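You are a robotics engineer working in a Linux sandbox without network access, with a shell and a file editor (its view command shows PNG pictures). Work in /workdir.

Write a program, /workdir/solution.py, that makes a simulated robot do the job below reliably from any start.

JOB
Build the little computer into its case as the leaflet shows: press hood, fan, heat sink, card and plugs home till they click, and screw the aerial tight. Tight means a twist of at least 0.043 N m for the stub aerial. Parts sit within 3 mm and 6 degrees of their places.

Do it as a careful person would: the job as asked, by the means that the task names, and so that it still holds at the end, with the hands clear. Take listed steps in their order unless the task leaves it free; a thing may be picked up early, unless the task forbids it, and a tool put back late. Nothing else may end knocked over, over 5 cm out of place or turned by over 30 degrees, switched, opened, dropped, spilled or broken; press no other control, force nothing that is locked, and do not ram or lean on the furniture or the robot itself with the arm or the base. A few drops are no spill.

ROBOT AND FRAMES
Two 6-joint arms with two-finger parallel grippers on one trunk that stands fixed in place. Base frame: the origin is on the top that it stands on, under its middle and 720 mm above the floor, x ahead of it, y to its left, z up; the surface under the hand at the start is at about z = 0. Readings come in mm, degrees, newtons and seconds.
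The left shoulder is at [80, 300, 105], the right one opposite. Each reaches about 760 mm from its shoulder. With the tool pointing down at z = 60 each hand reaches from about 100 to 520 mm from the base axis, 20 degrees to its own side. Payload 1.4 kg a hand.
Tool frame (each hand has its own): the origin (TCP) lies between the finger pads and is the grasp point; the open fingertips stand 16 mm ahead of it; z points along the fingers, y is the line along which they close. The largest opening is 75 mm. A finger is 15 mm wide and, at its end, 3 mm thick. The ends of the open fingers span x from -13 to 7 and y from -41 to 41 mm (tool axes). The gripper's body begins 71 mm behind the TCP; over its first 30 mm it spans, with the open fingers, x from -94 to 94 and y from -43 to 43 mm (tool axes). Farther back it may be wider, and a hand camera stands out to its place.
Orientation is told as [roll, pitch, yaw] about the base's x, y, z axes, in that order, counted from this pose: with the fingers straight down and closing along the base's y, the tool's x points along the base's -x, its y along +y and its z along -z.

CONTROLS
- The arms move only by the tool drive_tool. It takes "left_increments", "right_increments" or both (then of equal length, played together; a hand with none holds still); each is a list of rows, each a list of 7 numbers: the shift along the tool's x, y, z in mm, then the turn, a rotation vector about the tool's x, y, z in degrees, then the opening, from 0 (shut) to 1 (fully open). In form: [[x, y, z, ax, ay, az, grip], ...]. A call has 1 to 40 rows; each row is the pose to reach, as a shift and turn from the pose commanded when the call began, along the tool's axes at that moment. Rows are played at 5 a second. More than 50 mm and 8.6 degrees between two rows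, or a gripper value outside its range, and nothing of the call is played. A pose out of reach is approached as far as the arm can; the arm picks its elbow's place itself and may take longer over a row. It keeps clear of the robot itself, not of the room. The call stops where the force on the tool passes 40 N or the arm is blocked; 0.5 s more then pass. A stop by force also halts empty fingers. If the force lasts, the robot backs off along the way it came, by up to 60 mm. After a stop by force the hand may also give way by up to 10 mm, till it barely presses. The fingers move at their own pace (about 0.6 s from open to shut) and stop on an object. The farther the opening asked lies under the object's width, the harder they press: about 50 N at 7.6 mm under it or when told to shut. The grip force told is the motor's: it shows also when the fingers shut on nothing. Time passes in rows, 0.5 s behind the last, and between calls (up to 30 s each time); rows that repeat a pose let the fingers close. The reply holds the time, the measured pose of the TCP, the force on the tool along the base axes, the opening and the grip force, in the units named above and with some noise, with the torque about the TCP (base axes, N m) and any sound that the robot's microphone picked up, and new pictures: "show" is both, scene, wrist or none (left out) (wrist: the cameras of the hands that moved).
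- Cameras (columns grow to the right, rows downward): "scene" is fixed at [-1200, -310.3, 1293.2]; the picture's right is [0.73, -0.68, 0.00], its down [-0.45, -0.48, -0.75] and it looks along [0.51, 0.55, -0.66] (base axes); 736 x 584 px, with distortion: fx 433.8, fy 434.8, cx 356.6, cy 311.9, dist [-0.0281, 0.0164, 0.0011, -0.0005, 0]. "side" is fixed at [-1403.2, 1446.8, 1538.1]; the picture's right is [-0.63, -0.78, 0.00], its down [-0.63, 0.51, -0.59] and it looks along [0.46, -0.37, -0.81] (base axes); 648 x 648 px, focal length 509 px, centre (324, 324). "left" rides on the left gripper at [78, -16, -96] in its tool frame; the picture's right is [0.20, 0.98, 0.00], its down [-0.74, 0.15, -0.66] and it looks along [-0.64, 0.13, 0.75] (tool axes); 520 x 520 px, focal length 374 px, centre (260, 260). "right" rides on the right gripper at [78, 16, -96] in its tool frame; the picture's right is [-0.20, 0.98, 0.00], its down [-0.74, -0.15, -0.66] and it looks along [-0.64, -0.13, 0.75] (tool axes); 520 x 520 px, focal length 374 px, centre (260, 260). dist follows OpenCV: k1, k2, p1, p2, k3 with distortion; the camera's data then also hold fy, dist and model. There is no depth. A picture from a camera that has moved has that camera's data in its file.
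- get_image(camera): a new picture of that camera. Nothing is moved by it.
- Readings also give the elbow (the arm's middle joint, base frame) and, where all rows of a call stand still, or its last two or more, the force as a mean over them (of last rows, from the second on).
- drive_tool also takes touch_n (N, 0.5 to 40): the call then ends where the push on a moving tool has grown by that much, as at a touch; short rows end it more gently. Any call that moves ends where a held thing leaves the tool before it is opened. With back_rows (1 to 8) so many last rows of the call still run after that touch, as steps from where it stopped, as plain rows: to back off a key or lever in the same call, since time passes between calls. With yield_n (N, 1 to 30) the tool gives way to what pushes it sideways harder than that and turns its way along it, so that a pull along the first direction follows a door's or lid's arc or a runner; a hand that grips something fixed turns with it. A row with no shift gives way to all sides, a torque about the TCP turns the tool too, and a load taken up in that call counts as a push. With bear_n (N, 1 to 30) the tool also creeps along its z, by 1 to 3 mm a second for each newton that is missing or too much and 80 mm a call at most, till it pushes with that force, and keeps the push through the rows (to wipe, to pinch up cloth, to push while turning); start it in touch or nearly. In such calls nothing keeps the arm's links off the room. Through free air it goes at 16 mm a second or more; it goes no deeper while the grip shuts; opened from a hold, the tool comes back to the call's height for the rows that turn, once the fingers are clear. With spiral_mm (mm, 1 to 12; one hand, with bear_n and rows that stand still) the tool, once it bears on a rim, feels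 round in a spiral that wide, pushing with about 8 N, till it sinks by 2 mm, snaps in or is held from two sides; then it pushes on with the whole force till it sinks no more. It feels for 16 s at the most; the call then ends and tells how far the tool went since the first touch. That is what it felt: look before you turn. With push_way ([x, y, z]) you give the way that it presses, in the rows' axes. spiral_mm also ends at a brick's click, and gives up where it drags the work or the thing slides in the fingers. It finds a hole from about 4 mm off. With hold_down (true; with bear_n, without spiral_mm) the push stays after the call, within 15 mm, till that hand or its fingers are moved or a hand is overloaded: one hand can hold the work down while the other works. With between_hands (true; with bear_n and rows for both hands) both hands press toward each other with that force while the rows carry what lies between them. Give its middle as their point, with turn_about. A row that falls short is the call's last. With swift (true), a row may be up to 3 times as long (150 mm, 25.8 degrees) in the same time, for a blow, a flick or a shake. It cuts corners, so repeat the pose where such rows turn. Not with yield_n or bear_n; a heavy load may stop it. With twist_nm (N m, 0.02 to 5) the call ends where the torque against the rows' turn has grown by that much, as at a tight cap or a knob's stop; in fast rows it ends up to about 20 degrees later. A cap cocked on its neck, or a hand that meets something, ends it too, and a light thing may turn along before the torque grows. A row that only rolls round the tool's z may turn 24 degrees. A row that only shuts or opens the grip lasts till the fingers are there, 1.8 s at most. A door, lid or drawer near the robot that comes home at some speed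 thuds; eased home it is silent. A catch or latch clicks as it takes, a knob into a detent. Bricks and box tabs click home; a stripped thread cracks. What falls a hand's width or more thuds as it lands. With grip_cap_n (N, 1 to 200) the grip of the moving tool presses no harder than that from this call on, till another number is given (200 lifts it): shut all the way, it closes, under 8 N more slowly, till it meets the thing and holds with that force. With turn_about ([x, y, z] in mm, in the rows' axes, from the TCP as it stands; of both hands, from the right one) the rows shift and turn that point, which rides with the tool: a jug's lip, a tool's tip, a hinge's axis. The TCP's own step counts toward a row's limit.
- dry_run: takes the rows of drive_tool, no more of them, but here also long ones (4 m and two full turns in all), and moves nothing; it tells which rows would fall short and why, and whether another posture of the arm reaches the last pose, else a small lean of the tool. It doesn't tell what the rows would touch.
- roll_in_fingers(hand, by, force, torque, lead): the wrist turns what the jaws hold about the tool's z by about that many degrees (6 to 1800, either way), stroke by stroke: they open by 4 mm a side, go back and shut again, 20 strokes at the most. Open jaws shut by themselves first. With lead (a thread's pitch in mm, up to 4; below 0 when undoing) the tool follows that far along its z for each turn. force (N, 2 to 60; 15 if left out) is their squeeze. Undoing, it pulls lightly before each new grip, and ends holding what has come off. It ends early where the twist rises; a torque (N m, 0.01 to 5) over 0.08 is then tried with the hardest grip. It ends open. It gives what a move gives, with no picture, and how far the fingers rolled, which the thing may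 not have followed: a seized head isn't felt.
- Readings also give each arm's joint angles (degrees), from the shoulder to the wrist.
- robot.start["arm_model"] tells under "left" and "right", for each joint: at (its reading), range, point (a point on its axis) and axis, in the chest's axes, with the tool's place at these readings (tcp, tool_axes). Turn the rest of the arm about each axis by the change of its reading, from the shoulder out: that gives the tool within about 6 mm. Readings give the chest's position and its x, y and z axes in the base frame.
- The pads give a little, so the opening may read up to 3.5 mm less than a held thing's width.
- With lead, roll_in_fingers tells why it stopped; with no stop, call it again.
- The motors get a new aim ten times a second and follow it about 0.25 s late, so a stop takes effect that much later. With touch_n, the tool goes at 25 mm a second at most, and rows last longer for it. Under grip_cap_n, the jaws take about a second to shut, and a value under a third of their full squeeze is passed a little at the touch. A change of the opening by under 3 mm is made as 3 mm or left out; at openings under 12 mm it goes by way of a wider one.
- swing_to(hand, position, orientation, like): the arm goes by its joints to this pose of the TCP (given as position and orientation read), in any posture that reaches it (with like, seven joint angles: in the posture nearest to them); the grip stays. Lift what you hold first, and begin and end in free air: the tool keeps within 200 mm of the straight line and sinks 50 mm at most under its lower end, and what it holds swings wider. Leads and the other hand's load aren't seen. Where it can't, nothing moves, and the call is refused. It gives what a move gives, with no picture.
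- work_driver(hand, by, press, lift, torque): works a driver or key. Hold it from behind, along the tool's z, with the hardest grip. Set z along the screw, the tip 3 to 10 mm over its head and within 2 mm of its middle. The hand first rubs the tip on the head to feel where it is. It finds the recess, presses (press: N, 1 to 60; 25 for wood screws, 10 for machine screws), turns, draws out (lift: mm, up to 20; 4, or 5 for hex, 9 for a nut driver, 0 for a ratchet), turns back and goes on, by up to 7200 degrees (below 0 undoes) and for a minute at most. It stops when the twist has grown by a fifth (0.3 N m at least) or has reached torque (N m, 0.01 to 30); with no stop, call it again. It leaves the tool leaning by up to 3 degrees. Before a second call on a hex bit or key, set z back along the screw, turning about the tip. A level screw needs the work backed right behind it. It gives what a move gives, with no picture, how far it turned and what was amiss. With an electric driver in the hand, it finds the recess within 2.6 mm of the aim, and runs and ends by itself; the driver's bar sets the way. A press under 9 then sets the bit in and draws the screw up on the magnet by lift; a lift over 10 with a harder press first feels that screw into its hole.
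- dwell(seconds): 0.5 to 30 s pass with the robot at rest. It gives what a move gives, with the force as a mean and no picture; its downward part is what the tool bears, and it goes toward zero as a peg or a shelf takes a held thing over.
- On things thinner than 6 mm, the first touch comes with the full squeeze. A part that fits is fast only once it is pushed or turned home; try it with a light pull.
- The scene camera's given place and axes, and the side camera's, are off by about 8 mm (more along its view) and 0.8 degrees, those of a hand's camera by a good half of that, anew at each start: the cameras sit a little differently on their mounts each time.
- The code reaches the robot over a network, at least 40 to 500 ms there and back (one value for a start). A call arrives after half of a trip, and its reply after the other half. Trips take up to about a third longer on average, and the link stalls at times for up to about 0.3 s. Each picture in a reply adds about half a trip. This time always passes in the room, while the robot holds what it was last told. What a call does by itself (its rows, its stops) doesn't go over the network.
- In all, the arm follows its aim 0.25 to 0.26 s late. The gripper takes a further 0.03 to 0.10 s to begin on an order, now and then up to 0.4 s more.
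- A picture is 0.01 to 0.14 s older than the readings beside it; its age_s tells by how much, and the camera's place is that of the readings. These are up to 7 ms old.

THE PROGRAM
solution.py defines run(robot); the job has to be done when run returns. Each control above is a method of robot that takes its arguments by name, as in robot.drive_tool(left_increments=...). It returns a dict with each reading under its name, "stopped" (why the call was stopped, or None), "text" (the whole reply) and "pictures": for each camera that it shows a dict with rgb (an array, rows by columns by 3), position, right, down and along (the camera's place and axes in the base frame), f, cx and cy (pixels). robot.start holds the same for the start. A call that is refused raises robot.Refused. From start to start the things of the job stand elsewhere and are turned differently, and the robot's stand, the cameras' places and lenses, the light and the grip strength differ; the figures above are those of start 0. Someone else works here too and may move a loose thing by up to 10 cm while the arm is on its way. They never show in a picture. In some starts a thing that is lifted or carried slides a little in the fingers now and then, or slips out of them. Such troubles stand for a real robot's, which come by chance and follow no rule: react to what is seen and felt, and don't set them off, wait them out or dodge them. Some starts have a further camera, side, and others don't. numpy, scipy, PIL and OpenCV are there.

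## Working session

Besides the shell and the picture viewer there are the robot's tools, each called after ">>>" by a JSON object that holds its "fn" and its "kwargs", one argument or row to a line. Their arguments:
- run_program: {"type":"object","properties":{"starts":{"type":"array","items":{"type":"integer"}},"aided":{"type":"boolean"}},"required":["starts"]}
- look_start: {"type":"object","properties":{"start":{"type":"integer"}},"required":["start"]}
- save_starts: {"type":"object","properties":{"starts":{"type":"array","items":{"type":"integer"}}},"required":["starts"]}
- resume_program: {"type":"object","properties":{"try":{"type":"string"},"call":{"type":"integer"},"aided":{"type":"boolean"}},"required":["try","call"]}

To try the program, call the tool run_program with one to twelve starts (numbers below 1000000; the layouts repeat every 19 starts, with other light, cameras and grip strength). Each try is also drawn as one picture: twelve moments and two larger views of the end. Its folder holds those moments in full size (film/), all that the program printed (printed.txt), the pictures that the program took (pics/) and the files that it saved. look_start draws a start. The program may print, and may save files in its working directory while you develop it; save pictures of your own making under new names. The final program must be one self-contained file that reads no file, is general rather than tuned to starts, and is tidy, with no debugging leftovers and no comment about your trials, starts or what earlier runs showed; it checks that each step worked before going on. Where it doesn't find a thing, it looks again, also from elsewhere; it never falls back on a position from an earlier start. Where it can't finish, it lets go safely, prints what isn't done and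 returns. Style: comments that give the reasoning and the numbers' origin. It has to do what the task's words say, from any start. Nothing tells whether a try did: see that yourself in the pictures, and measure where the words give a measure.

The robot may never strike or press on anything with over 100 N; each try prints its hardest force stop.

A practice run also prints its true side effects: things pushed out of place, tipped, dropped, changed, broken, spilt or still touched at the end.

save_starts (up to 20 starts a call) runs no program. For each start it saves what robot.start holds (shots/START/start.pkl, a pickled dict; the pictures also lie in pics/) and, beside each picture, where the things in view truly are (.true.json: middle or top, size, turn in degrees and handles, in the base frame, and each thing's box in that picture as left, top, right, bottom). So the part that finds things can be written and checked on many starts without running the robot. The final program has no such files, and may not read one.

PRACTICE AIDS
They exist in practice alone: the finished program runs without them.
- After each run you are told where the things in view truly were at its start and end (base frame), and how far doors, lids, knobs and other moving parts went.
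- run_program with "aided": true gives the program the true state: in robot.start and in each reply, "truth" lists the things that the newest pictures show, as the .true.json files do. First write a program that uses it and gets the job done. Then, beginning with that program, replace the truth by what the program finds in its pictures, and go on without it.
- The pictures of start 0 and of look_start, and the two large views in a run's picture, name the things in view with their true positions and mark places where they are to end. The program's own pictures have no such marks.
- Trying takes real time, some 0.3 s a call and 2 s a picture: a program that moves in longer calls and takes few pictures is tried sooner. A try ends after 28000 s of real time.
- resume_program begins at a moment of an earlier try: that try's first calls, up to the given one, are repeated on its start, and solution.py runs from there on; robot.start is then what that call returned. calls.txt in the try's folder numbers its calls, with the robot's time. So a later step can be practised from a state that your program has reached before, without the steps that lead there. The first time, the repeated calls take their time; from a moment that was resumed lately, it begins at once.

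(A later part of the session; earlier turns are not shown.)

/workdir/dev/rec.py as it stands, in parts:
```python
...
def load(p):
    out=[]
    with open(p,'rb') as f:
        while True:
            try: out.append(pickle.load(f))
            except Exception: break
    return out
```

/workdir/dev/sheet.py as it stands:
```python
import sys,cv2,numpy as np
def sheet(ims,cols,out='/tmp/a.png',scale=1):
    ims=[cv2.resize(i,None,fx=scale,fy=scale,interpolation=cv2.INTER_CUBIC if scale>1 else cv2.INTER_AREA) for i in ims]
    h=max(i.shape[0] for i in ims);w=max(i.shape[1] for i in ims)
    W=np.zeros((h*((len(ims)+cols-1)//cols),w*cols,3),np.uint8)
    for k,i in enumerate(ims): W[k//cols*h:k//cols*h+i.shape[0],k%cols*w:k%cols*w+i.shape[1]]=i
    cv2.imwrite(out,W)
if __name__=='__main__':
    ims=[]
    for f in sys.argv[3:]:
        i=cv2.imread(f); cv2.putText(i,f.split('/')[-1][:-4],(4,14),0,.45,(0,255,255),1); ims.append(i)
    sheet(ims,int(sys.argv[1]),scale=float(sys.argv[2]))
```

```bash
cd /workdir; cat src/p2_vision.py; cat /tmp/lay.txt; ls runs | tail -30
```

```text
# ---------------------------------------------------------------------------------------------
# Pictures: fitting a shape's edges to those that a picture shows.

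class Lens:
    def __init__(self, picture):
        self.focal, self.size = picture["f"], np.array(picture["rgb"].shape[1::-1])
        self.centre = np.array([picture["cx"], picture["cy"]]) - 0.5

    def project(self, points):
        return self.focal * points[..., :2] / points[..., 2:] + self.centre

    def inside(self, points, margin=3):
        pixels = self.project(points)
        return (points[..., 2] > 20) & ((pixels > margin) & (pixels < self.size - 1 - margin)).all(-1)

    @staticmethod
    def sample(image, pixels, how=cv2.INTER_LINEAR):
        pixels = pixels.astype(np.float32)
        return cv2.remap(image, pixels[..., 0], pixels[..., 1], how, borderMode=cv2.BORDER_REPLICATE)


class Picture(Lens):
    FAINT = 0.06  # the contrast, as a part of the brightness for each pixel, of an edge that counts half

    def __init__(self, picture):
        super().__init__(picture)
        self.rgb = picture["rgb"]  #D
        self.image = cv2.GaussianBlur(picture["rgb"].astype(np.float32) / 255, (0, 0), 0.6)
        self.gx, self.gy = (cv2.Scharr(self.image, cv2.CV_32F, *way) / 32 for way in ((1, 0), (0, 1)))
        self.light = self.image.mean(2) + 0.08
        self.maps, self.colours = None, {}

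    def tint(self):
        """The logarithms of red to green, of blue to green and of brightness, less the table's,
        which takes out the camera's colour cast. The table is the commonest colour near its tan."""
        logs = np.log(self.image + 0.03)
        tint = np.dstack([logs[..., 0] - logs[..., 1], logs[..., 2] - logs[..., 1], logs.mean(2)])
        some, table = tint[::4, ::4].reshape(-1, 3), np.array([0.16, -0.26, 0])
        for width in (0.12, 0.08, 0.05, 0.05):
            table = np.average(some, 0, np.exp(-0.5 * (norm((some - table)[:, :2]) / width) ** 2) + 1e-12)
        return tint - table.astype(np.float32)

    def likeness(self, colour):
        """How like the colour each pixel is, or one within two pixels of it (0 to 1)."""
        if colour not in self.colours:
            mean, spread = np.array(colour, np.float32)
            self.colours[colour] = cv2.dilate(np.exp(-0.5 * (((self.tint - mean) / spread) ** 2).sum(2)), np.ones((4, 4)))
        return self.colours[colour]

    def bare(self):
        """Where the picture shows nothing but table: roughly its colour, in light or shade, and no
        edge. The leaflets' paper is like that too, but only in patches under 60 pixels wide."""
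        plain = np.hypot(norm(self.gx), norm(self.gy)) < self.FAINT * self.light
        tan = norm((cv2.blur(self.tint, (3, 3))[..., :2] - (0.04, -0.04)) / (0.16, 0.17)) < 1
        mask = cv2.morphologyEx(np.uint8(plain & tan), cv2.MORPH_OPEN, np.ones((7, 7)))
        patches = cv2.connectedComponents(mask)[1]
        return np.uint8(np.isin(patches, patches[cv2.distanceTransform(np.pad(mask, 1), cv2.DIST_L2, 3)[1:-1, 1:-1] > 30]))

    def visible(self, shape, at, others):
        """The edge samples in view, for a shape at this pose to the camera and the others round it."""
        eye = inv(at)[:3, 3]
        to_eye = unit(eye - shape.points)
        a, b = (to_eye * shape.face).sum(1), (to_eye * shape.other_face).sum(1)
        k = np.flatnonzero(np.where(shape.sharp, np.maximum(a, b) > 0.06, a * b < 0) & (shape.weight > 0))
        k = k[self.inside(carry(at, shape.points[k]))]
        k = k[~shape.hides(eye, shape.points[k])]
        for other, other_at, grow in others:
            back = inv(other_at)
            k = k[~other.hides(back[:3, 3], carry(back @ at, shape.points[k]), grow)]
        return k

    def lines(self, shape, at, k):
        """For these samples: place to the camera, pixel, normal in the picture, and weight in pixels."""
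        points = carry(at, shape.points[k])
        pixels = self.project(points)
        along = 10 * (self.project(points + 0.1 * shape.way[k] @ at[:3, :3].T) - pixels)
        return points, pixels, unit(along)[:, ::-1] * (-1, 1), norm(along) * shape.length[k] * shape.weight[k]

    def match(self, pixels, normals, spread):
        """How far along each normal the likeliest edge lies, and how sure it is (0 to 1)."""
        reach = np.ceil(2.2 * spread + 1)
        offsets = np.arange(-reach, reach + 0.01, 0.5)
        at = pixels[:, None] + offsets[:, None] * normals[:, None]
        gx, gy = (self.sample(g, at, cv2.INTER_CUBIC) for g in (self.gx, self.gy))
        nx, ny = normals.T[..., None, None]
        across, along = norm(gx * nx + gy * ny), norm(gy * nx - gx * ny)[:, 1:-1]
        a, b, c = across[:, :-2], across[:, 1:-1], across[:, 2:]
        peaks = offsets[1:-1] + 0.25 * np.clip((a - c) / np.minimum(a - 2 * b + c, -1e-9), -1, 1)
        contrast = np.maximum(b - 1.2 * along, 0) / self.sample(self.light, at)[:, 1:-1]
        sure = ((b >= a) & (b > c)) * contrast ** 2 / (contrast ** 2 + self.FAINT ** 2)
        merit = sure * (1 + 1.5 * np.minimum(contrast, 0.5)) * np.exp(-0.5 * (peaks / spread) ** 2)
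        best = np.arange(len(merit)), merit.argmax(1)
        return peaks[best], sure[best]

    def slopes(self, points, normals, at):
        """How each sample moves along its normal, in pixels, for a small motion of the shape."""
        g = np.c_[normals, -(normals * points[:, :2]).sum(1) / points[:, 2]] * (self.focal / points[:, 2:])
        return np.c_[g @ at[:3, :3], np.radians(np.cross(points - at[:3, 3], g) @ at[:3, :3])]

    def fit(self, shape, at, prior, cov, others, spreads=(3, 2, 1.4, 1, 1, 0.8)):
        """Pulls the shape onto the picture's edges, within ever narrower bands (pixels)."""
        stiffness = np.linalg.inv(cov)
        for i, spread in enumerate(spreads):
            if i % 3 == 0:
                k = self.visible(shape, at, others)
            if len(k) < 20:
                return NO_FIT
            points, pixels, normals, weight = self.lines(shape, at, k)
            miss, sure = self.match(pixels, normals, spread)
            slopes, pull, d = self.slopes(points, normals, at), stiffness @ diff(at, prior), np.zeros(6)
            for _ in range(3):
                # Blur ties neighbouring pixels together: three of them count as one measurement.
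                w = sure * weight / 3 / ((spread / 2) ** 2 + (miss - slopes @ d) ** 2)
                info = slopes.T @ (slopes * w[:, None])
                d = np.linalg.solve(info + stiffness, slopes.T @ (w * miss) + pull)
            at = at @ step(d)
        miss = miss - slopes @ d
        score = np.average(sure * np.exp(-0.5 * (miss / 0.7) ** 2), weights=weight)
        return Fit(at, float(score), float(weight.sum()), info, slopes.T @ (w * miss))

    def edge_maps(self):
        """For each of 12 directions, how much nearer an edge of it lies than is usual thereabouts."""
        if self.maps is None:
            xx, xy, yy = ((a * b).sum(2) for a, b in ((self.gx, self.gx), (self.gx, self.gy), (self.gy, self.gy)))
            power = np.hypot(xx - yy, 2 * xy)
            sure = power / (power + (1.3 * self.FAINT * self.light) ** 2)
            heading = np.arctan2(2 * xy, xx - yy)
            self.maps = []
            for angle in np.arange(12) * np.pi / 6:
                m = sure * np.maximum(3 * np.cos(heading - np.float32(angle)) - 2, 0)
                m = cv2.GaussianBlur(cv2.dilate(m, np.ones((2, 2))), (0, 0), 1.0)
                self.maps.append(m - 0.7 * cv2.blur(m, (15, 15)))
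        return self.maps

    def slide(self, shape, at, cov, k, reach, samples=150):
        """The best match of the edge samples k within reach pixels, and the likeliest pose that gives it."""
        k = k[self.inside(carry(at, shape.points[k]))]
        if len(k) < 20:
            return 0.0, at
        points, pixels, normals, weight = self.lines(shape, at, k)
        picks = np.searchsorted(np.cumsum(weight), (np.arange(samples) + 0.5) / samples * weight.sum())
        ways = np.round(np.arctan2(normals[picks, 1], normals[picks, 0]) * 12 / np.pi).astype(int) % 12
        maps, votes = self.edge_maps(), np.zeros((2 * reach + 1, 2 * reach + 1), np.float32)
        for (u, v), way in zip(np.round(pixels[picks] + 0.5).astype(int), ways):
            top, left = max(reach - v, 0), max(reach - u, 0)
            patch = maps[way][v - reach + top:v + reach + 1, u - reach + left:u + reach + 1]
            votes[top:top + patch.shape[0], left:left + patch.shape[1]] += patch
        shift = np.array(np.unravel_index(votes.argmax(), votes.shape))[::-1] - reach
        middle = carry(inv(at), points[picks].mean(0))
        goal = self.project(carry(at, middle)) + shift
        for _ in range(3):
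            point = carry(at, middle)
            slopes = self.slopes(np.array([point, point]), np.eye(2), at)
            at = at @ step(cov @ slopes.T @ np.linalg.solve(slopes @ cov @ slopes.T, goal - self.project(point)))
        return float(votes.max()) / samples, at

    def search(self, shape, at, cov, others, keep=3):
        """Fits a shape that may be further off than fit reaches: up to 2.5 deviations of cov."""
        points = carry(at, shape.sparse)
        points = points[self.inside(points)]
        if len(points) < 5:
            return NO_FIT
        root = np.linalg.cholesky(cov)
        moves = np.stack([self.slopes(points, np.tile(way, (len(points), 1)), at) @ root for way in np.eye(2)], 1)
        reach = int(np.clip(3 * np.linalg.norm(moves.mean(0), 2), 4, 70))
        # Sliding covers any shift in the picture. What is left over (mostly turn and size) is
        # tried in steps of 2.5 pixels or more, along the two ways in which it is largest.
        _, sizes, ways = np.linalg.svd((moves - moves.mean(0)).reshape(-1, 6) / np.sqrt(len(points)), False)
        counts = np.minimum(np.floor(sizes[:2] + 0.2), (5, 2))
        strides = 2.5 / np.maximum(counts + 0.5, 1)
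        k = self.visible(shape, at, others)
        slid = [self.slide(shape, at @ step(root @ ((mix * strides) @ ways[:2])), cov, k, reach)
                for mix in itertools.product(*(np.arange(-n, n + 1) for n in counts))]
        slid.sort(key=lambda found: -found[0])
        widest = max(3.0, 2.5 * sizes[2], *(strides * sizes[:2]))
        spreads = np.geomspace(widest, 0.8, 4 + round(3 * np.log(widest)))
        return max((self.fit(shape, start, at, cov, others, spreads) for _, start in slid[:keep]), key=lambda fit: fit.score)


@dataclass
class Fit:
    at: np.ndarray    # the shape's pose to the camera
    score: float      # the part of its visible edges that the picture bears out
    pixels: float     # the length of these edges
    info: np.ndarray  # what the picture alone tells of the pose (inverse covariance) ...
    pull: np.ndarray  # ... and where it would move it (times info)


NO_FIT = Fit(np.eye(4), 0.0, 0.0, np.zeros((6, 6)), np.zeros(6))
== start 0 ['scene', 'right', 'left', 'side'] [398.1, 294.8, 106.8] [398.3, -294.3, 124.9] [-0.0, 0.0, 105.0]
   case base              [347.0, 18.0, 12.0] [150.0, 100.0, 23.0] -91.0 0 [0.0, 23.0] 
   computer board         [77.0, 140.0, 9.0] [88.0, 56.0, 17.0] 129.0 0 [0.0, 17.0] 
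   heat sink              [415.0, 247.0, 9.0] [22.0, 22.0, 18.0] -121.0 0 [0.0, 18.0] 
   servo card             [214.0, 29.0, 13.0] [33.0, 8.0, 25.0] 20.0 0 [0.0, 25.0] 
   case hood              [297.0, 203.0, 22.0] [118.0, 59.0, 44.0] 93.0 0 [0.0, 44.0] 
   cooling fan            [159.0, -54.0, 8.0] [34.0, 34.0, 15.0] -70.0 0 [0.0, 15.0] 
   stub aerial            [311.0, -218.0, 58.0] [12.0, 12.0, 92.0] -99.0 0 [12.0, 104.0] 
   trackball receiver     [272.0, -209.0, 37.0] [18.0, 8.0, 49.0] -99.0 0 [12.0, 61.0] 
   memory stick           [281.0, -154.0, 41.0] [18.0, 8.0, 57.0] -99.0 0 [12.0, 69.0] 
   wrist rest             [307.0, 430.0, 12.0] [120.0, 38.0, 24.0] 0.0 0 [0.0, 24.0] 
   plug holder            [296.0, -185.0, 11.0] [110.0, 80.0, 22.0] -99.0 0 [0.0, 22.0] 
   small dish             [232.0, 345.0, 11.0] [66.0, 66.0, 22.0] -90.0 0 [0.0, 22.0] 
   trackball ball         [221.0, -330.0, 25.0] [40.0, 40.0, 40.0] 10.0 0 [5.0, 45.0] 
   small dish             [221.0, -330.0, 11.0] [66.0, 66.0, 22.0] -92.0 0 [0.0, 22.0] 
   leaflet                [533.0, -109.0, 118.0] [420.0, 235.0, 236.0] -90.0 0 [0.0, 236.0] 
   key cap                [347.0, 520.0, 8.0] [26.0, 26.0, 15.0] -90.0 0 [0.0, 15.0] 
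== start 1 ['scene', 'right', 'left', 'side'] [397.6, 293.6, 117.7] [397.8, -294.6, 125.0] [0.0, -0.1, 105.2]
   case base              [288.0, -62.0, 12.0] [150.0, 100.0, 23.0] -103.0 0 [0.0, 23.0] 
   computer board         [90.0, 26.0, 9.0] [88.0, 56.0, 17.0] -87.0 0 [0.0, 17.0] 
   heat sink              [249.0, 114.0, 9.0] [22.0, 22.0, 18.0] 117.0 0 [0.0, 18.0] 
   servo card             [148.0, -135.0, 13.0] [33.0, 8.0, 25.0] 64.0 0 [0.0, 25.0] 
   case hood              [355.0, 101.0, 22.0] [118.0, 59.0, 44.0] 152.0 0 [0.0, 44.0] 
   cooling fan            [166.0, -46.0, 8.0] [34.0, 34.0, 15.0] -168.0 0 [0.0, 15.0] 
   stub aerial            [243.0, -259.0, 58.0] [12.0, 12.0, 92.0] -104.0 0 [12.0, 104.0] 
   memory stick           [218.0, -193.0, 41.0] [18.0, 8.0, 57.0] -104.0 0 [12.0, 69.0] 
   trackball ball         [354.0, -361.0, 25.0] [40.0, 40.0, 40.0] 16.0 0 [5.0, 45.0] 
   small dish             [354.0, -361.0, 11.0] [66.0, 66.0, 22.0] -86.0 0 [0.0, 22.0] 
   wrist rest             [307.0, 380.0, 12.0] [120.0, 38.0, 24.0] 0.0 0 [0.0, 24.0] 
   small dish             [232.0, 295.0, 11.0] [66.0, 66.0, 22.0] -90.0 0 [0.0, 22.0] 
   key cap                [347.0, 470.0, 8.0] [26.0, 26.0, 15.0] -90.0 0 [0.0, 15.0] 
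   plug holder            [231.0, -225.0, 11.0] [110.0, 80.0, 22.0] -104.0 0 [0.0, 22.0] 
   resin ball             [427.0, 535.0, 33.0] [52.0, 52.0, 52.0] -90.0 0 [7.0, 59.0] 
   ball rest              [427.0, 535.0, 6.0] [48.0, 48.0, 12.0] -90.0 0 [0.0, 12.0] 
== start 2 ['scene', 'right', 'left', 'side'] [398.0, 294.3, 115.3] [398.2, -294.2, 123.9] [-0.0, -0.1, 105.0]
   case base              [305.0, 17.0, 12.0] [150.0, 100.0, 23.0] -1.0 0 [0.0, 23.0] 
   computer board         [170.0, 184.0, 9.0] [88.0, 56.0, 17.0] -71.0 0 [0.0, 17.0] 
   heat sink              [117.0, 58.0, 9.0] [22.0, 22.0, 18.0] -34.0 0 [0.0, 18.0] 
   servo card             [350.0, -176.0, 13.0] [33.0, 8.0, 25.0] 155.0 0 [0.0, 25.0] 
   case hood              [450.0, 308.0, 22.0] [118.0, 59.0, 44.0] 88.0 0 [0.0, 44.0] 
   cooling fan            [216.0, -222.0, 8.0] [34.0, 34.0, 15.0] -62.0 0 [0.0, 15.0] 
   stub aerial            [255.0, -139.0, 58.0] [12.0, 12.0, 92.0] -85.0 0 [12.0, 104.0] 
   trackball receiver     [215.0, -141.0, 37.0] [18.0, 8.0, 49.0] -85.0 0 [12.0, 61.0] 
   memory stick           [210.0, -85.0, 41.0] [18.0, 8.0, 57.0] -85.0 0 [12.0, 69.0] 
   trackball ball         [347.0, -312.0, 25.0] [40.0, 40.0, 40.0] -2.0 0 [5.0, 45.0] 
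   small dish             [347.0, -312.0, 11.0] [66.0, 66.0, 22.0] -104.0 0 [0.0, 22.0] 
< truncated lines 239-368 >
...0.0, 44.0] 
   cooling fan            [192.0, -137.0, 8.0] [34.0, 34.0, 15.0] 138.0 0 [0.0, 15.0] 
   stub aerial            [321.0, -173.0, 58.0] [12.0, 12.0, 92.0] -85.0 0 [12.0, 104.0] 
   trackball receiver     [281.0, -175.0, 37.0] [18.0, 8.0, 49.0] -85.0 0 [12.0, 61.0] 
   memory stick           [276.0, -119.0, 41.0] [18.0, 8.0, 57.0] -85.0 0 [12.0, 69.0] 
   trackball ball         [283.0, -307.0, 25.0] [40.0, 40.0, 40.0] -19.0 0 [5.0, 45.0] 
   wrist rest             [307.0, 380.0, 12.0] [120.0, 38.0, 24.0] 0.0 0 [0.0, 24.0] 
   small dish             [283.0, -307.0, 11.0] [66.0, 66.0, 22.0] -121.0 0 [0.0, 22.0] 
   small dish             [232.0, 295.0, 11.0] [66.0, 66.0, 22.0] -90.0 0 [0.0, 22.0] 
   key cap                [347.0, 470.0, 8.0] [26.0, 26.0, 15.0] -90.0 0 [0.0, 15.0] 
   plug holder            [298.0, -145.0, 11.0] [110.0, 80.0, 22.0] -85.0 0 [0.0, 22.0] 
   leaflet                [552.0, -109.0, 118.0] [420.0, 235.0, 236.0] -94.0 0 [0.0, 236.0] 
== start 11 ['scene', 'right', 'left', 'side'] [397.5, 293.7, 117.4] [397.8, -294.2, 124.8] [0.2, -0.1, 105.0]
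   case base              [335.0, -60.0, 12.0] [150.0, 100.0, 23.0] -104.0 0 [0.0, 23.0] 
   heat sink              [343.0, -186.0, 9.0] [22.0, 22.0, 18.0] -29.0 0 [0.0, 18.0] 
   servo card             [188.0, 16.0, 13.0] [33.0, 8.0, 25.0] -5.0 0 [0.0, 25.0] 
   case hood              [433.0, 284.0, 22.0] [118.0, 59.0, 44.0] 34.0 0 [0.0, 44.0] 
   stub aerial            [187.0, -178.0, 58.0] [12.0, 12.0, 92.0] -111.0 0 [12.0, 104.0] 
   trackball receiver     [151.0, -161.0, 37.0] [18.0, 8.0, 49.0] -111.0 0 [12.0, 61.0] 
   memory stick           [171.0, -109.0, 41.0] [18.0, 8.0, 57.0] -111.0 0 [12.0, 69.0] 
   trackball ball         [384.0, -302.0, 25.0] [40.0, 40.0, 40.0] 27.0 0 [5.0, 45.0] 
   small dish             [384.0, -302.0, 11.0] [66.0, 66.0, 22.0] -75.0 0 [0.0, 22.0] 
   wrist rest             [307.0, 380.0, 12.0] [120.0, 38.0, 24.0] 0.0 0 [0.0, 24.0] 
   small dish             [232.0, 295.0, 11.0] [66.0, 66.0, 22.0] -90.0 0 [0.0, 22.0] 
   key cap                [347.0, 470.0, 8.0] [26.0, 26.0, 15.0] -90.0 0 [0.0, 15.0] 
   resin ball             [427.0, 535.0, 33.0] [52.0, 52.0, 52.0] -90.0 0 [7.0, 59.0] 
   ball rest              [427.0, 535.0, 6.0] [48.0, 48.0, 12.0] -90.0 0 [0.0, 12.0] 
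   key cap                [347.0, 535.0, 8.0] [26.0, 26.0, 15.0] -90.0 0 [0.0, 15.0] 
   switch board           [222.0, 495.0, 7.0] [112.0, 34.0, 15.0] -90.0 0 [0.0, 15.0] 
== start 12 ['scene', 'right', 'left', 'side'] [397.2, 294.6, 117.3] [398.0, -294.6, 125.2] [-0.0, 0.1, 105.1]
   case base              [183.0, 33.0, 12.0] [150.0, 100.0, 23.0] 178.0 0 [0.0, 23.0] 
   computer board         [34.0, 153.0, 9.0] [88.0, 56.0, 17.0] 120.0 0 [0.0, 17.0] 
   heat sink              [334.0, 50.0, 9.0] [22.0, 22.0, 18.0] -85.0 0 [0.0, 18.0] 
   servo card             [149.0, -291.0, 13.0] [33.0, 8.0, 25.0] 51.0 0 [0.0, 25.0] 
   case hood              [326.0, 154.0, 22.0] [118.0, 59.0, 44.0] -93.0 0 [0.0, 44.0] 
   cooling fan            [128.0, -94.0, 8.0] [34.0, 34.0, 15.0] 126.0 0 [0.0, 15.0] 
   stub aerial            [291.0, -216.0, 58.0] [12.0, 12.0, 92.0] -95.0 0 [12.0, 104.0] 
   trackball receiver     [251.0, -210.0, 37.0] [18.0, 8.0, 49.0] -95.0 0 [12.0, 61.0] 
   memory stick           [256.0, -155.0, 41.0] [18.0, 8.0, 57.0] -95.0 0 [12.0, 69.0] 
   plug holder            [273.0, -184.0, 11.0] [110.0, 80.0, 22.0] -95.0 0 [0.0, 22.0] 
   trackball ball         [219.0, -317.0, 25.0] [40.0, 40.0, 40.0] -13.0 0 [5.0, 45.0] 
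   small dish             [219.0, -317.0, 11.0] [66.0, 66.0, 22.0] -115.0 0 [0.0, 22.0] 
   wrist rest             [257.0, 430.0, 12.0] [120.0, 38.0, 24.0] 0.0 0 [0.0, 24.0] 
   leaflet                [512.0, -95.0, 118.0] [420.0, 235.0, 236.0] -86.0 0 [0.0, 236.0] 
   small dish             [182.0, 345.0, 11.0] [66.0, 66.0, 22.0] -90.0 0 [0.0, 22.0] 
   key cap                [297.0, 520.0, 8.0] [26.0, 26.0, 15.0] -90.0 0 [0.0, 15.0] 
== start 13 ['scene', 'right', 'left', 'side'] [398.1, 294.0, 136.7] [398.0, -293.9, 125.0] [-0.1, -0.0, 104.9]
   case base              [260.0, 138.0, 12.0] [150.0, 100.0, 23.0] -93.0 0 [0.0, 23.0] 
   computer board         [104.0, 124.0, 9.0] [88.0, 56.0, 17.0] 127.0 0 [0.0, 17.0] 
   heat sink              [89.0, -3.0, 9.0] [22.0, 22.0, 18.0] -131.0 0 [0.0, 18.0] 
   servo card             [146.0, 258.0, 13.0] [33.0, 8.0, 25.0] -12.0 0 [0.0, 25.0] 
   case hood              [408.0, 375.0, 22.0] [118.0, 59.0, 44.0] 112.0 0 [0.0, 44.0] 
   cooling fan            [294.0, -1.0, 8.0] [34.0, 34.0, 15.0] -7.0 0 [0.0, 15.0] 
   stub aerial            [235.0, -94.0, 58.0] [12.0, 12.0, 92.0] -88.0 0 [12.0, 104.0] 
   trackball receiver     [195.0, -94.0, 37.0] [18.0, 8.0, 49.0] -88.0 0 [12.0, 61.0] 
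   memory stick           [193.0, -38.0, 41.0] [18.0, 8.0, 57.0] -88.0 0 [12.0, 69.0] 
   trackball ball         [317.0, -227.0, 25.0] [40.0, 40.0, 40.0] 45.0 0 [5.0, 45.0] 
   small dish             [317.0, -227.0, 11.0] [66.0, 66.0, 22.0] -57.0 0 [0.0, 22.0] 
   leaflet                [473.0, 64.0, 118.0] [420.0, 235.0, 236.0] -89.0 0 [0.0, 236.0] 
   small dish             [182.0, 445.0, 11.0] [66.0, 66.0, 22.0] -90.0 0 [0.0, 22.0] 
   wrist rest             [257.0, 530.0, 12.0] [120.0, 38.0, 24.0] 0.0 0 [0.0, 24.0] 
   plug holder            [214.0, -65.0, 11.0] [110.0, 80.0, 22.0] -88.0 0 [0.0, 22.0] 
   key cap                [297.0, 620.0, 8.0] [26.0, 26.0, 15.0] -90.0 0 [0.0, 15.0] 
== start 14 ['scene', 'right', 'left', 'side'] [397.9, 293.6, 117.2] [398.2, -294.8, 125.2] [0.0, -0.1, 104.9]
   case base              [268.0, 28.0, 12.0] [150.0, 100.0, 23.0] 98.0 0 [0.0, 23.0] 
   computer board         [126.0, 24.0, 9.0] [88.0, 56.0, 17.0] 46.0 0 [0.0, 17.0] 
   servo card             [175.0, -88.0, 13.0] [33.0, 8.0, 25.0] 143.0 0 [0.0, 25.0] 
   case hood              [433.0, 323.0, 22.0] [118.0, 59.0, 44.0] 70.0 0 [0.0, 44.0] 
   stub aerial            [237.0, -215.0, 58.0] [12.0, 12.0, 92.0] -100.0 0 [12.0, 104.0] 
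   trackball receiver     [198.0, -206.0, 37.0] [18.0, 8.0, 49.0] -100.0 0 [12.0, 61.0] 
   memory stick           [207.0, -151.0, 41.0] [18.0, 8.0, 57.0] -100.0 0 [12.0, 69.0] 
   trackball ball         [265.0, -320.0, 25.0] [40.0, 40.0, 40.0] 50.0 0 [5.0, 45.0] 
   small dish             [265.0, -320.0, 11.0] [66.0, 66.0, 22.0] -52.0 0 [0.0, 22.0] 
   wrist rest             [257.0, 430.0, 12.0] [120.0, 38.0, 24.0] 0.0 0 [0.0, 24.0] 
   plug holder            [222.0, -182.0, 11.0] [110.0, 80.0, 22.0] -100.0 0 [0.0, 22.0] 
   small dish             [182.0, 345.0, 11.0] [66.0, 66.0, 22.0] -90.0 0 [0.0, 22.0] 
   key cap                [297.0, 520.0, 8.0] [26.0, 26.0, 15.0] -90.0 0 [0.0, 15.0] 
   leaflet                [466.0, 17.0, 118.0] [420.0, 235.0, 236.0] -89.0 0 [0.0, 236.0] 
   resin ball             [377.0, 585.0, 33.0] [52.0, 52.0, 52.0] -90.0 0 [7.0, 59.0] 
   key switch             [237.0, 535.0, 11.0] [14.0, 14.0, 21.0] -90.0 0 [0.0, 21.0] 
== start 15 ['scene', 'right', 'left', 'side'] [397.1, 294.0, 117.4] [158.7, -538.0, 125.0] [0.0, -0.0, 105.1]
   case base              [338.0, -267.0, 12.0] [150.0, 100.0, 23.0] -100.0 0 [0.0, 23.0] 
   computer board         [94.0, -101.0, 9.0] [88.0, 56.0, 17.0] -136.0 0 [0.0, 17.0] 
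   heat sink              [345.0, -384.0, 9.0] [22.0, 22.0, 18.0] 60.0 0 [0.0, 18.0] 
   servo card             [341.0, -448.0, 13.0] [33.0, 8.0, 25.0] 144.0 0 [0.0, 25.0] 
   case hood              [349.0, -32.0, 22.0] [118.0, 59.0, 44.0] -69.0 0 [0.0, 44.0] 
   cooling fan            [210.0, -206.0, 8.0] [34.0, 34.0, 15.0] -173.0 0 [0.0, 15.0] 
   stub aerial            [279.0, -473.0, 58.0] [12.0, 12.0, 92.0] -91.0 0 [12.0, 104.0] 
   trackball receiver     [239.0, -470.0, 37.0] [18.0, 8.0, 49.0] -91.0 0 [12.0, 61.0] 
   memory stick           [241.0, -414.0, 41.0] [18.0, 8.0, 57.0] -91.0 0 [12.0, 69.0] 
   resin ball             [427.0, 335.0, 33.0] [52.0, 52.0, 52.0] -90.0 0 [7.0, 59.0] 
   trackball ball         [149.0, -539.0, 25.0] [40.0, 40.0, 40.0] 2.0 0 [5.0, 45.0] 
   small dish             [149.0, -539.0, 11.0] [66.0, 66.0, 22.0] -100.0 0 [0.0, 22.0] 
   ball rest              [427.0, 335.0, 6.0] [48.0, 48.0, 12.0] -90.0 0 [0.0, 12.0] 
   key cap                [347.0, 270.0, 8.0] [26.0, 26.0, 15.0] -90.0 0 [0.0, 15.0] 
   key cap                [347.0, 335.0, 8.0] [26.0, 26.0, 15.0] -90.0 0 [0.0, 15.0] 
   wrist rest             [307.0, 180.0, 12.0] [120.0, 38.0, 24.0] 0.0 0 [0.0, 24.0] 
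== start 16 ['scene', 'right', 'left', 'side'] [397.8, 293.2, 117.2] [397.4, -294.3, 125.2] [0.1, -0.0, 105.0]
   case base              [309.0, 2.0, 12.0] [150.0, 100.0, 23.0] -72.0 0 [0.0, 23.0] 
   computer board         [190.0, 149.0, 9.0] [88.0, 56.0, 17.0] 154.0 0 [0.0, 17.0] 
   heat sink              [429.0, 179.0, 9.0] [22.0, 22.0, 18.0] -139.0 0 [0.0, 18.0] 
   servo card             [304.0, -116.0, 13.0] [33.0, 8.0, 25.0] 37.0 0 [0.0, 25.0] 
   case hood              [396.0, 311.0, 22.0] [118.0, 59.0, 44.0] -173.0 0 [0.0, 44.0] 
   cooling fan            [388.0, -255.0, 8.0] [34.0, 34.0, 15.0] 163.0 0 [0.0, 15.0] 
   stub aerial            [267.0, -200.0, 58.0] [12.0, 12.0, 92.0] -90.0 0 [12.0, 104.0] 
   trackball receiver     [227.0, -197.0, 37.0] [18.0, 8.0, 49.0] -90.0 0 [12.0, 61.0] 
   memory stick           [227.0, -141.0, 41.0] [18.0, 8.0, 57.0] -90.0 0 [12.0, 69.0] 
   wrist rest             [307.0, 430.0, 12.0] [120.0, 38.0, 24.0] 0.0 0 [0.0, 24.0] 
   small dish             [232.0, 345.0, 11.0] [66.0, 66.0, 22.0] -90.0 0 [0.0, 22.0] 
   plug holder            [247.0, -170.0, 11.0] [110.0, 80.0, 22.0] -90.0 0 [0.0, 22.0] 
   trackball ball         [177.0, -280.0, 25.0] [40.0, 40.0, 40.0] 9.0 0 [5.0, 45.0] 
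   small dish             [177.0, -280.0, 11.0] [66.0, 66.0, 22.0] -93.0 0 [0.0, 22.0] 
   key cap                [347.0, 520.0, 8.0] [26.0, 26.0, 15.0] -90.0 0 [0.0, 15.0] 
   leaflet                [575.0, -88.0, 118.0] [420.0, 235.0, 236.0] -86.0 0 [0.0, 236.0] 
== start 17 ['scene', 'right', 'left', 'side'] [397.0, 294.2, 116.8] [398.2, -294.1, 124.5] [0.1, -0.0, 105.1]
   case base              [319.0, 64.0, 12.0] [150.0, 100.0, 23.0] -94.0 0 [0.0, 23.0] 
   computer board         [303.0, 258.0, 9.0] [88.0, 56.0, 17.0] -99.0 0 [0.0, 17.0] 
   heat sink              [375.0, 227.0, 9.0] [22.0, 22.0, 18.0] -37.0 0 [0.0, 18.0] 
   servo card             [162.0, 171.0, 13.0] [33.0, 8.0, 25.0] -101.0 0 [0.0, 25.0] 
   case hood              [460.0, 301.0, 22.0] [118.0, 59.0, 44.0] -168.0 0 [0.0, 44.0] 
   cooling fan            [217.0, 49.0, 8.0] [34.0, 34.0, 15.0] -46.0 0 [0.0, 15.0] 
   stub aerial            [277.0, -163.0, 58.0] [12.0, 12.0, 92.0] -76.0 0 [12.0, 104.0] 
   trackball receiver     [238.0, -171.0, 37.0] [18.0, 8.0, 49.0] -76.0 0 [12.0, 61.0] 
   memory stick           [224.0, -116.0, 41.0] [18.0, 8.0, 57.0] -76.0 0 [12.0, 69.0] 
   trackball ball         [208.0, -263.0, 25.0] [40.0, 40.0, 40.0] 3.0 0 [5.0, 45.0] 
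   small dish             [232.0, 395.0, 11.0] [66.0, 66.0, 22.0] -90.0 0 [0.0, 22.0] 
   small dish             [208.0, -263.0, 11.0] [66.0, 66.0, 22.0] -99.0 0 [0.0, 22.0] 
   wrist rest             [307.0, 480.0, 12.0] [120.0, 38.0, 24.0] 0.0 0 [0.0, 24.0] 
   plug holder            [251.0, -139.0, 11.0] [110.0, 80.0, 22.0] -76.0 0 [0.0, 22.0] 
   leaflet                [559.0, -42.0, 118.0] [420.0, 235.0, 236.0] -79.0 0 [0.0, 236.0] 
   key cap                [347.0, 570.0, 8.0] [26.0, 26.0, 15.0] -90.0 0 [0.0, 15.0] 
== start 18 ['scene', 'right', 'left', 'side'] [397.9, 293.4, 108.3] [398.6, -294.2, 124.8] [-0.1, 0.0, 105.1]
   case base              [258.0, -10.0, 12.0] [150.0, 100.0, 23.0] -174.0 0 [0.0, 23.0] 
   computer board         [101.0, 115.0, 9.0] [88.0, 56.0, 17.0] 54.0 0 [0.0, 17.0] 
   heat sink              [137.0, -121.0, 9.0] [22.0, 22.0, 18.0] -17.0 0 [0.0, 18.0] 
   servo card             [271.0, -294.0, 13.0] [33.0, 8.0, 25.0] -169.0 0 [0.0, 25.0] 
   case hood              [335.0, 210.0, 22.0] [118.0, 59.0, 44.0] -40.0 0 [0.0, 44.0] 
   cooling fan            [210.0, -189.0, 8.0] [34.0, 34.0, 15.0] 139.0 0 [0.0, 15.0] 
   stub aerial            [335.0, -192.0, 58.0] [12.0, 12.0, 92.0] -83.0 0 [12.0, 104.0] 
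   trackball receiver     [295.0, -195.0, 37.0] [18.0, 8.0, 49.0] -83.0 0 [12.0, 61.0] 
   memory stick           [288.0, -139.0, 41.0] [18.0, 8.0, 57.0] -83.0 0 [12.0, 69.0] 
   wrist rest             [257.0, 330.0, 12.0] [120.0, 38.0, 24.0] 0.0 0 [0.0, 24.0] 
   key cap                [297.0, 420.0, 8.0] [26.0, 26.0, 15.0] -90.0 0 [0.0, 15.0] 
   plug holder            [311.0, -164.0, 11.0] [110.0, 80.0, 22.0] -83.0 0 [0.0, 22.0] 
   leaflet                [534.0, -153.0, 118.0] [420.0, 235.0, 236.0] -97.0 0 [0.0, 236.0] 
   resin ball             [377.0, 485.0, 33.0] [52.0, 52.0, 52.0] -90.0 0 [7.0, 59.0] 
   ball rest              [377.0, 485.0, 6.0] [48.0, 48.0, 12.0] -90.0 0 [0.0, 12.0] 
   trackball ball         [217.0, -385.0, 25.0] [40.0, 40.0, 40.0] 31.0 0 [5.0, 45.0] 
== start 19 ['scene', 'right', 'left', 'side'] [397.9, 294.5, 106.8] [398.4, -294.6, 124.5] [-0.0, 0.0, 104.7]
   case base              [347.0, 18.0, 12.0] [150.0, 100.0, 23.0] -91.0 0 [0.0, 23.0] 
   computer board         [77.0, 140.0, 9.0] [88.0, 56.0, 17.0] 129.0 0 [0.0, 17.0] 
   heat sink              [415.0, 247.0, 9.0] [22.0, 22.0, 18.0] -121.0 0 [0.0, 18.0] 
   servo card             [214.0, 29.0, 13.0] [33.0, 8.0, 25.0] 20.0 0 [0.0, 25.0] 
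   case hood              [297.0, 203.0, 22.0] [118.0, 59.0, 44.0] 93.0 0 [0.0, 44.0] 
   cooling fan            [159.0, -54.0, 8.0] [34.0, 34.0, 15.0] -70.0 0 [0.0, 15.0] 
   stub aerial            [311.0, -218.0, 58.0] [12.0, 12.0, 92.0] -99.0 0 [12.0, 104.0] 
   trackball receiver     [272.0, -209.0, 37.0] [18.0, 8.0, 49.0] -99.0 0 [12.0, 61.0] 
   memory stick           [281.0, -154.0, 41.0] [18.0, 8.0, 57.0] -99.0 0 [12.0, 69.0] 
   wrist rest             [307.0, 430.0, 12.0] [120.0, 38.0, 24.0] 0.0 0 [0.0, 24.0] 
   plug holder            [296.0, -185.0, 11.0] [110.0, 80.0, 22.0] -99.0 0 [0.0, 22.0] 
   small dish             [232.0, 345.0, 11.0] [66.0, 66.0, 22.0] -90.0 0 [0.0, 22.0] 
   trackball ball         [221.0, -330.0, 25.0] [40.0, 40.0, 40.0] 10.0 0 [5.0, 45.0] 
   small dish             [221.0, -330.0, 11.0] [66.0, 66.0, 22.0] -92.0 0 [0.0, 22.0] 
   leaflet                [533.0, -109.0, 118.0] [420.0, 235.0, 236.0] -90.0 0 [0.0, 236.0] 
   key cap                [347.0, 520.0, 8.0] [26.0, 26.0, 15.0] -90.0 0 [0.0, 15.0] 
011_start15
011_start2
011_start4
012_start2
013_start2
014_start2
015_start19
015_start21
015_start23
015_start24
015_start28
015_start30
016_start21
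017_start21
018_start19
019_start41
019_start43
019_start46
019_start47
019_start49
019_start51
019_start52
019_start53
020_start50
021_start57
021_start60
021_start62
021_start69
021_start70
021_start73
```

```bash
cd /workdir/runs; for s in 57 60 69 70 73; do echo == $s; grep -v '^   see\|^   sight' 021_start$s/verbose.txt | grep -i 'reach\|body\|Trouble\|Giving' | cut -c1-420 | head -12; done
```

```text
== 57
   [18 dry_run t=None] None ['every row is in reach']
   [19 dry_run t=None] None ['every row is in reach']
   [20 dry_run t=None] None ['every row is in reach']
   [21 dry_run t=None] None ["left hand would fall short: row 6, 7, 8, 9, 10 (row 6: the arm would meet the robot's body; short by 18.0 mm and 4.0 degrees; another posture of the arm reaches the last pose)"]
   [22 dry_run t=None] None ["left hand would fall short: row 6, 7, 8, 9, 10 (row 6: the arm would meet the robot's body; short by 51.0 mm and 11.0 degrees; no clear posture reaches the last pose from here; it does with the tool turned by [-1.0, -15.0, -1.0] degrees about the base axes)"]
   [24 drive_tool t=75.3] None ["right hand out of reach, approached as far as the arm can: row 2 (row 2: the arm would meet the robot's body; short by 11.0 mm and 1.0 degrees)"]
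Trouble with the board: the right arm was stopped: out of reach.
   [26 dry_run t=None] None ['left hand would fall short: row 4, 5, 6, 7, 8, 9, 10 (row 4: the arm would meet the other arm; short by 54.0 mm and 7.0 degrees; no clear posture reaches the last pose from here)']
   [27 dry_run t=None] None ['left hand would fall short: row 4, 5, 6, 7, 8, 9, 10 (row 4: the arm would meet the other arm; short by 33.0 mm and 5.0 degrees; no clear posture reaches the last pose from here)']
   [28 dry_run t=None] None ['left hand would fall short: row 4, 5, 6, 7, 8, 9, 10 (row 4: the arm would meet the other arm; short by 15.0 mm and 2.0 degrees; no clear posture reaches the last pose from here)']
   [29 dry_run t=None] None ['left hand would fall short: row 4, 5, 6, 7, 8, 9, 10 (row 4: the arm would meet the other arm; short by 95.0 mm and 24.0 degrees; no clear posture reaches the last pose from here)']
   [30 dry_run t=None] None ['left hand would fall short: row 3, 4, 5, 6, 7, 8, 9, 10 (row 3: the arm would meet the other arm; short by 15.0 mm and 4.0 degrees; no clear posture reaches the last pose from here)']
== 60
   [18 dry_run t=None] None ['every row is in reach']
   [19 dry_run t=None] None ['every row is in reach']
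   [20 dry_run t=None] None ['every row is in reach']
   [21 dry_run t=None] None ['every row is in reach']
   [22 dry_run t=None] None ['every row is in reach']
   [23 dry_run t=None] None ['every row is in reach']
   [24 dry_run t=None] None ['every row is in reach']
   [25 dry_run t=None] None ['every row is in reach']
   [26 dry_run t=None] None ['every row is in reach']
   [27 dry_run t=None] None ['every row is in reach']
   [42 dry_run t=None] None ["right hand would fall short: row 10 (row 10: the arm would meet the robot's body; short by 41.0 mm and 5.0 degrees; no clear posture reaches the last pose from here; it does with the tool turned by [-13.0, -6.0, 3.0] degrees about the base axes)"]
   [43 dry_run t=None] None ["right hand would fall short: row 10 (row 10: the arm would meet the robot's body; short by 21.0 mm and 3.0 degrees; no clear posture reaches the last pose from here; it does with the tool turned by [-13.0, -6.0, 5.0] degrees about the base axes)"]
== 69
   [18 dry_run t=None] None ["left hand would fall short: row 10 (row 10: the arm would meet the robot's body; short by 10.0 mm and 1.0 degrees; no clear posture reaches the last pose from here; it does with the tool turned by [25.0, 16.0, 1.0] degrees about the base axes)"]
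   [19 dry_run t=None] None ["left hand would fall short: row 10 (row 10: the arm would meet the robot's body; short by 4.0 mm and 1.0 degrees; no clear posture reaches the last pose from here; it does with the tool turned by [13.0, 8.0, 1.0] degrees about the base axes)"]
   [20 dry_run t=None] None ['every row is in reach']
   [21 dry_run t=None] None ["left hand would fall short: row 6, 7, 8, 9, 10 (row 6: the arm would meet the robot's body; short by 110.0 mm and 24.0 degrees; no clear posture reaches the last pose from here; it does with the tool turned by [16.0, -25.0, 0.0] degrees about the base axes)"]
   [22 dry_run t=None] None ["left hand would fall short: row 5, 6, 7, 8, 9, 10 (row 5: the arm would meet the robot's body; short by 4.0 mm and 1.0 degrees; no clear posture reaches the last pose from here; it does with the tool turned by [14.0, -4.0, 4.0] degrees about the base axes)"]
   [23 dry_run t=None] None ["left hand would fall short: row 5, 6, 7, 8, 9, 10 (row 5: the arm would meet the robot's body; short by 16.0 mm and 4.0 degrees; another posture of the arm reaches the last pose)"]
   [24 drive_tool t=64.1] None ['right hand out of reach, approached as far as the arm can: row 17 (row 17: the arm would meet the other arm; short by 43.0 mm and 6.0 degrees)']
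Trouble with the board: the right arm was stopped: out of reach.
   [26 dry_run t=None] None ['left hand would fall short: row 5, 6, 7, 8, 9, 10 (row 5: the arm would meet the other arm; short by 75.0 mm and 10.0 degrees; no clear posture reaches the last pose from here)']
   [27 dry_run t=None] None ['left hand would fall short: row 5, 6, 7, 8, 9, 10 (row 5: the arm would meet the other arm; short by 57.0 mm and 9.0 degrees; no clear posture reaches the last pose from here)']
   [28 dry_run t=None] None ['left hand would fall short: row 4, 5, 6, 7, 8, 9, 10 (row 4: the arm would meet the other arm; short by 10.0 mm and 2.0 degrees; no clear posture reaches the last pose from here)']
   [29 dry_run t=None] None ['left hand would fall short: row 4, 5, 6, 7, 8, 9, 10 (row 4: the arm would meet the other arm; short by 84.0 mm and 22.0 degrees; no clear posture reaches the last pose from here)']
== 70
   [18 dry_run t=None] None ['every row is in reach']
   [19 dry_run t=None] None ['every row is in reach']
   [20 dry_run t=None] None ['every row is in reach']
   [21 dry_run t=None] None ["left hand would fall short: row 7, 8, 9, 10 (row 7: the arm would meet the robot's body; short by 18.0 mm and 2.0 degrees; another posture of the arm reaches the last pose)"]
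   [22 dry_run t=None] None ['every row is in reach']
   [23 dry_run t=None] None ["left hand would fall short: row 6, 7, 8, 9, 10 (row 6: the arm would meet the robot's body; short by 4.0 mm and 1.0 degrees; no clear posture reaches the last pose from here; it does with the tool turned by [-12.0, -7.0, -6.0] degrees about the base axes)"]
   [24 dry_run t=None] None ['every row is in reach']
   [39 dry_run t=None] None ['every row is in reach']
   [40 dry_run t=None] None ['every row is in reach']
   [60 dry_run t=None] None ['left hand would fall short: row 3, 4, 5, 6, 7, 8, 9, 10 (row 3: the arm would meet the other arm; short by 13.0 mm and 2.0 degrees; no clear posture reaches the last pose from here)']
   [61 dry_run t=None] None ['left hand would fall short: row 3, 4, 5, 6, 7, 8, 9, 10 (row 3: the arm would meet the other arm; short by 8.0 mm and 2.0 degrees; no clear posture reaches the last pose from here; it does with the tool turned by [-13.0, 26.0, 8.0] degrees about the base axes)']
   [62 dry_run t=None] None ['left hand would fall short: row 3, 4, 5, 6, 7, 8, 9, 10 (row 3: the arm would meet the other arm; short by 5.0 mm and 1.0 degrees; no clear posture reaches the last pose from here; it does with the tool turned by [-6.0, 13.0, 5.0] degrees about the base axes)']
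== 73
   [18 dry_run t=None] None ['every row is in reach']
   [19 dry_run t=None] None ['every row is in reach']
   [20 dry_run t=None] None ['every row is in reach']
   [21 dry_run t=None] None ['every row is in reach']
   [22 dry_run t=None] None ['every row is in reach']
   [23 dry_run t=None] None ['every row is in reach']
   [24 dry_run t=None] None ['every row is in reach']
   [25 dry_run t=None] None ['every row is in reach']
   [26 dry_run t=None] None ['every row is in reach']
   [27 dry_run t=None] None ['every row is in reach']
   [57 dry_run t=None] None ['right hand would fall short: row 5, 6, 7, 8, 9, 10 (row 5: the arm would meet the other arm; short by 20.0 mm and 3.0 degrees; another posture of the arm reaches the last pose)']
   [118 dry_run t=None] None ['every row is in reach']
```

```bash
cd /workdir; cat dev/rec.py dev/viz.py; python - <<'E'
import pickle
s=pickle.load(open('/workdir/shots/0/start.pkl','rb'))
import json
print(json.dumps(s['arm_model']['right']))
print(s['text'])
E
ls runs/020_start50; cat runs/020_start50/printed.txt | head -60 | cut -c1-250
```

```text
"""Development recorder: wraps the robot, keeps every call and reply."""
import pickle,os,time
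class Rec:
    def __init__(s,robot,name='log.pkl'):
        s._r=robot; s.start=robot.start; s.Refused=robot.Refused
        s.f=open(name,'wb'); s.put('start',{},robot.start); s.n=0
    def put(s,*a): pickle.dump(a,s.f); s.f.flush()
    def note(s,tag,**kw): s.put('note',dict(tag=tag),kw)
    def __getattr__(s,n):
        fn=getattr(s._r,n)
        def call(**kw):
            r=fn(**kw); s.n+=1; s.put(n,kw,r); return r
        return call
def load(p):
    out=[]
    with open(p,'rb') as f:
        while True:
            try: out.append(pickle.load(f))
            except Exception: break
    return out
import sys; sys.path.insert(0,'/workdir/dev')
from main import *
from sheet import sheet
np.set_printoptions(precision=2,suppress=True,linewidth=190)
COLS=[(0,255,255),(255,0,255),(0,255,0),(0,0,255),(255,255,0),(255,128,0),(255,255,255)]*3
def draw(pic,items,scale=2,pad=14,box=None,gain=1.5,text='',size=None):
    """items: (shape, at, others)"""
    uvs=[pic.lines(s,at,pic.visible(s,at,o))[1] for s,at,o in items]
    al=np.concatenate(uvs+[np.zeros((0,2))])
    if box is None and len(al):
        lo=np.maximum(al.min(0).astype(int)-pad,0); hi=np.minimum(al.max(0).astype(int)+pad,520)
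    else:
        box=box or (0,0,520,520); lo,hi=np.array(box[:2]),np.array(box[2:])
    if size: scale=min(size/max(hi-lo),6)
    im=pic.rgb[lo[1]:hi[1],lo[0]:hi[0],::-1]
    im=cv2.resize((255*(im/255.)**(1/gain)).astype(np.uint8),None,fx=scale,fy=scale,interpolation=cv2.INTER_CUBIC)
    for uv,col in zip(uvs,COLS):
        for u,v in np.round((uv-lo+.5)*scale-.5).astype(int):
            if u>=0 and v>=0: im[v:v+1+(scale>3),u:u+1+(scale>3)]=col
    im=np.ascontiguousarray(im[::-1,::-1])
    for i,t in enumerate(text.split('\n')):
        cv2.putText(im,t,(3,14+15*i),0,.45,(0,0,0),3); cv2.putText(im,t,(3,14+15*i),0,.45,(255,255,255),1)
    return im
{"at": [0.64, 25.25, 0.0, 73.72, 81.43, 89.54, 0.72], "range": [[-148.0, 173.0], [-88.0, 118.0], [0.0, 0.0], [2.0, 175.0], [-88.0, 88.0], [2.0, 178.0], [-118.0, 118.0]], "point": [[60.0, -300.0, -40.9], [80.0, -299.8, 0.0], [80.0, -299.8, 0.0], [192.6, -298.5, 238.8], [444.0, -295.7, 259.9], [482.9, -295.3, 185.6], [443.2, -295.4, 150.6]], "axis": [[0.0, 0.0, 1.0], [-0.0112, 0.9999, 0.0], [0.0, 0.0, 0.0], [-0.0112, 0.9999, 0.0], [-0.0112, 0.9999, 0.0], [-0.9999, -0.0112, 0.0071], [-0.0071, 0.0079, -0.9999]], "slides": [false, false, false, false, false, false, false], "tcp": [398.3, -294.3, 19.9], "tool_axes": [[-1.0, 0.0014, 0.0072], [0.0014, 1.0, 0.0079], [-0.0071, 0.0079, -0.9999]]}
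time_s: 0.0
left_position: [398.1, 294.8, 106.8]
left_orientation: [-0.6, 0.2, 0.2]
left_ft_force: [-0.5, 0.5, -0.4]
left_wrist_torque: [0.02, 0.0, 0.0]
left_opening: 75.1
left_finger_force: 0.2
left_joint angles: [0.5, 24.8, 0.0, 78.5, 76.9, 89.4, 0.7]
left_elbow: [191.1, 299.0, 344.9]
right_position: [398.3, -294.3, 124.9]
right_orientation: [0.5, 0.4, -0.1]
right_ft_force: [-0.3, 0.0, 0.4]
right_wrist_torque: [0.05, -0.04, -0.02]
right_opening: 75.1
right_finger_force: 0.0
right_joint angles: [0.6, 25.3, 0.0, 73.7, 81.4, 89.5, 0.7]
right_elbow: [193.1, -297.9, 344.0]
chest position: [-0.0, 0.0, 105.0]
chest axes: [[1.0, 0.0, 0.0], [0.0, 1.0, 0.0], [0.0, 0.0, 1.0]]
calls.txt
film
film.png
log.pkl
pics
printed.txt
probe.pkl
solution.py
verbose.txt
172
right hand would fall short: row 4, 5, 6 (row 4: the arm would meet the robot's body; short by 33.0 mm and 1.0 degrees; no clear posture reaches the last pose from here; it does with the tool turned by [-21.0, 21.0, 0.0] degrees about the base axes)
right hand would fall short: row 6 (row 6: the arm would meet the robot's body; short by 11.0 mm and 0.0 degrees; no clear posture reaches the last pose from here; it does with the tool turned by [-2.0, 14.0, -6.0] degrees about the base axes)
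```

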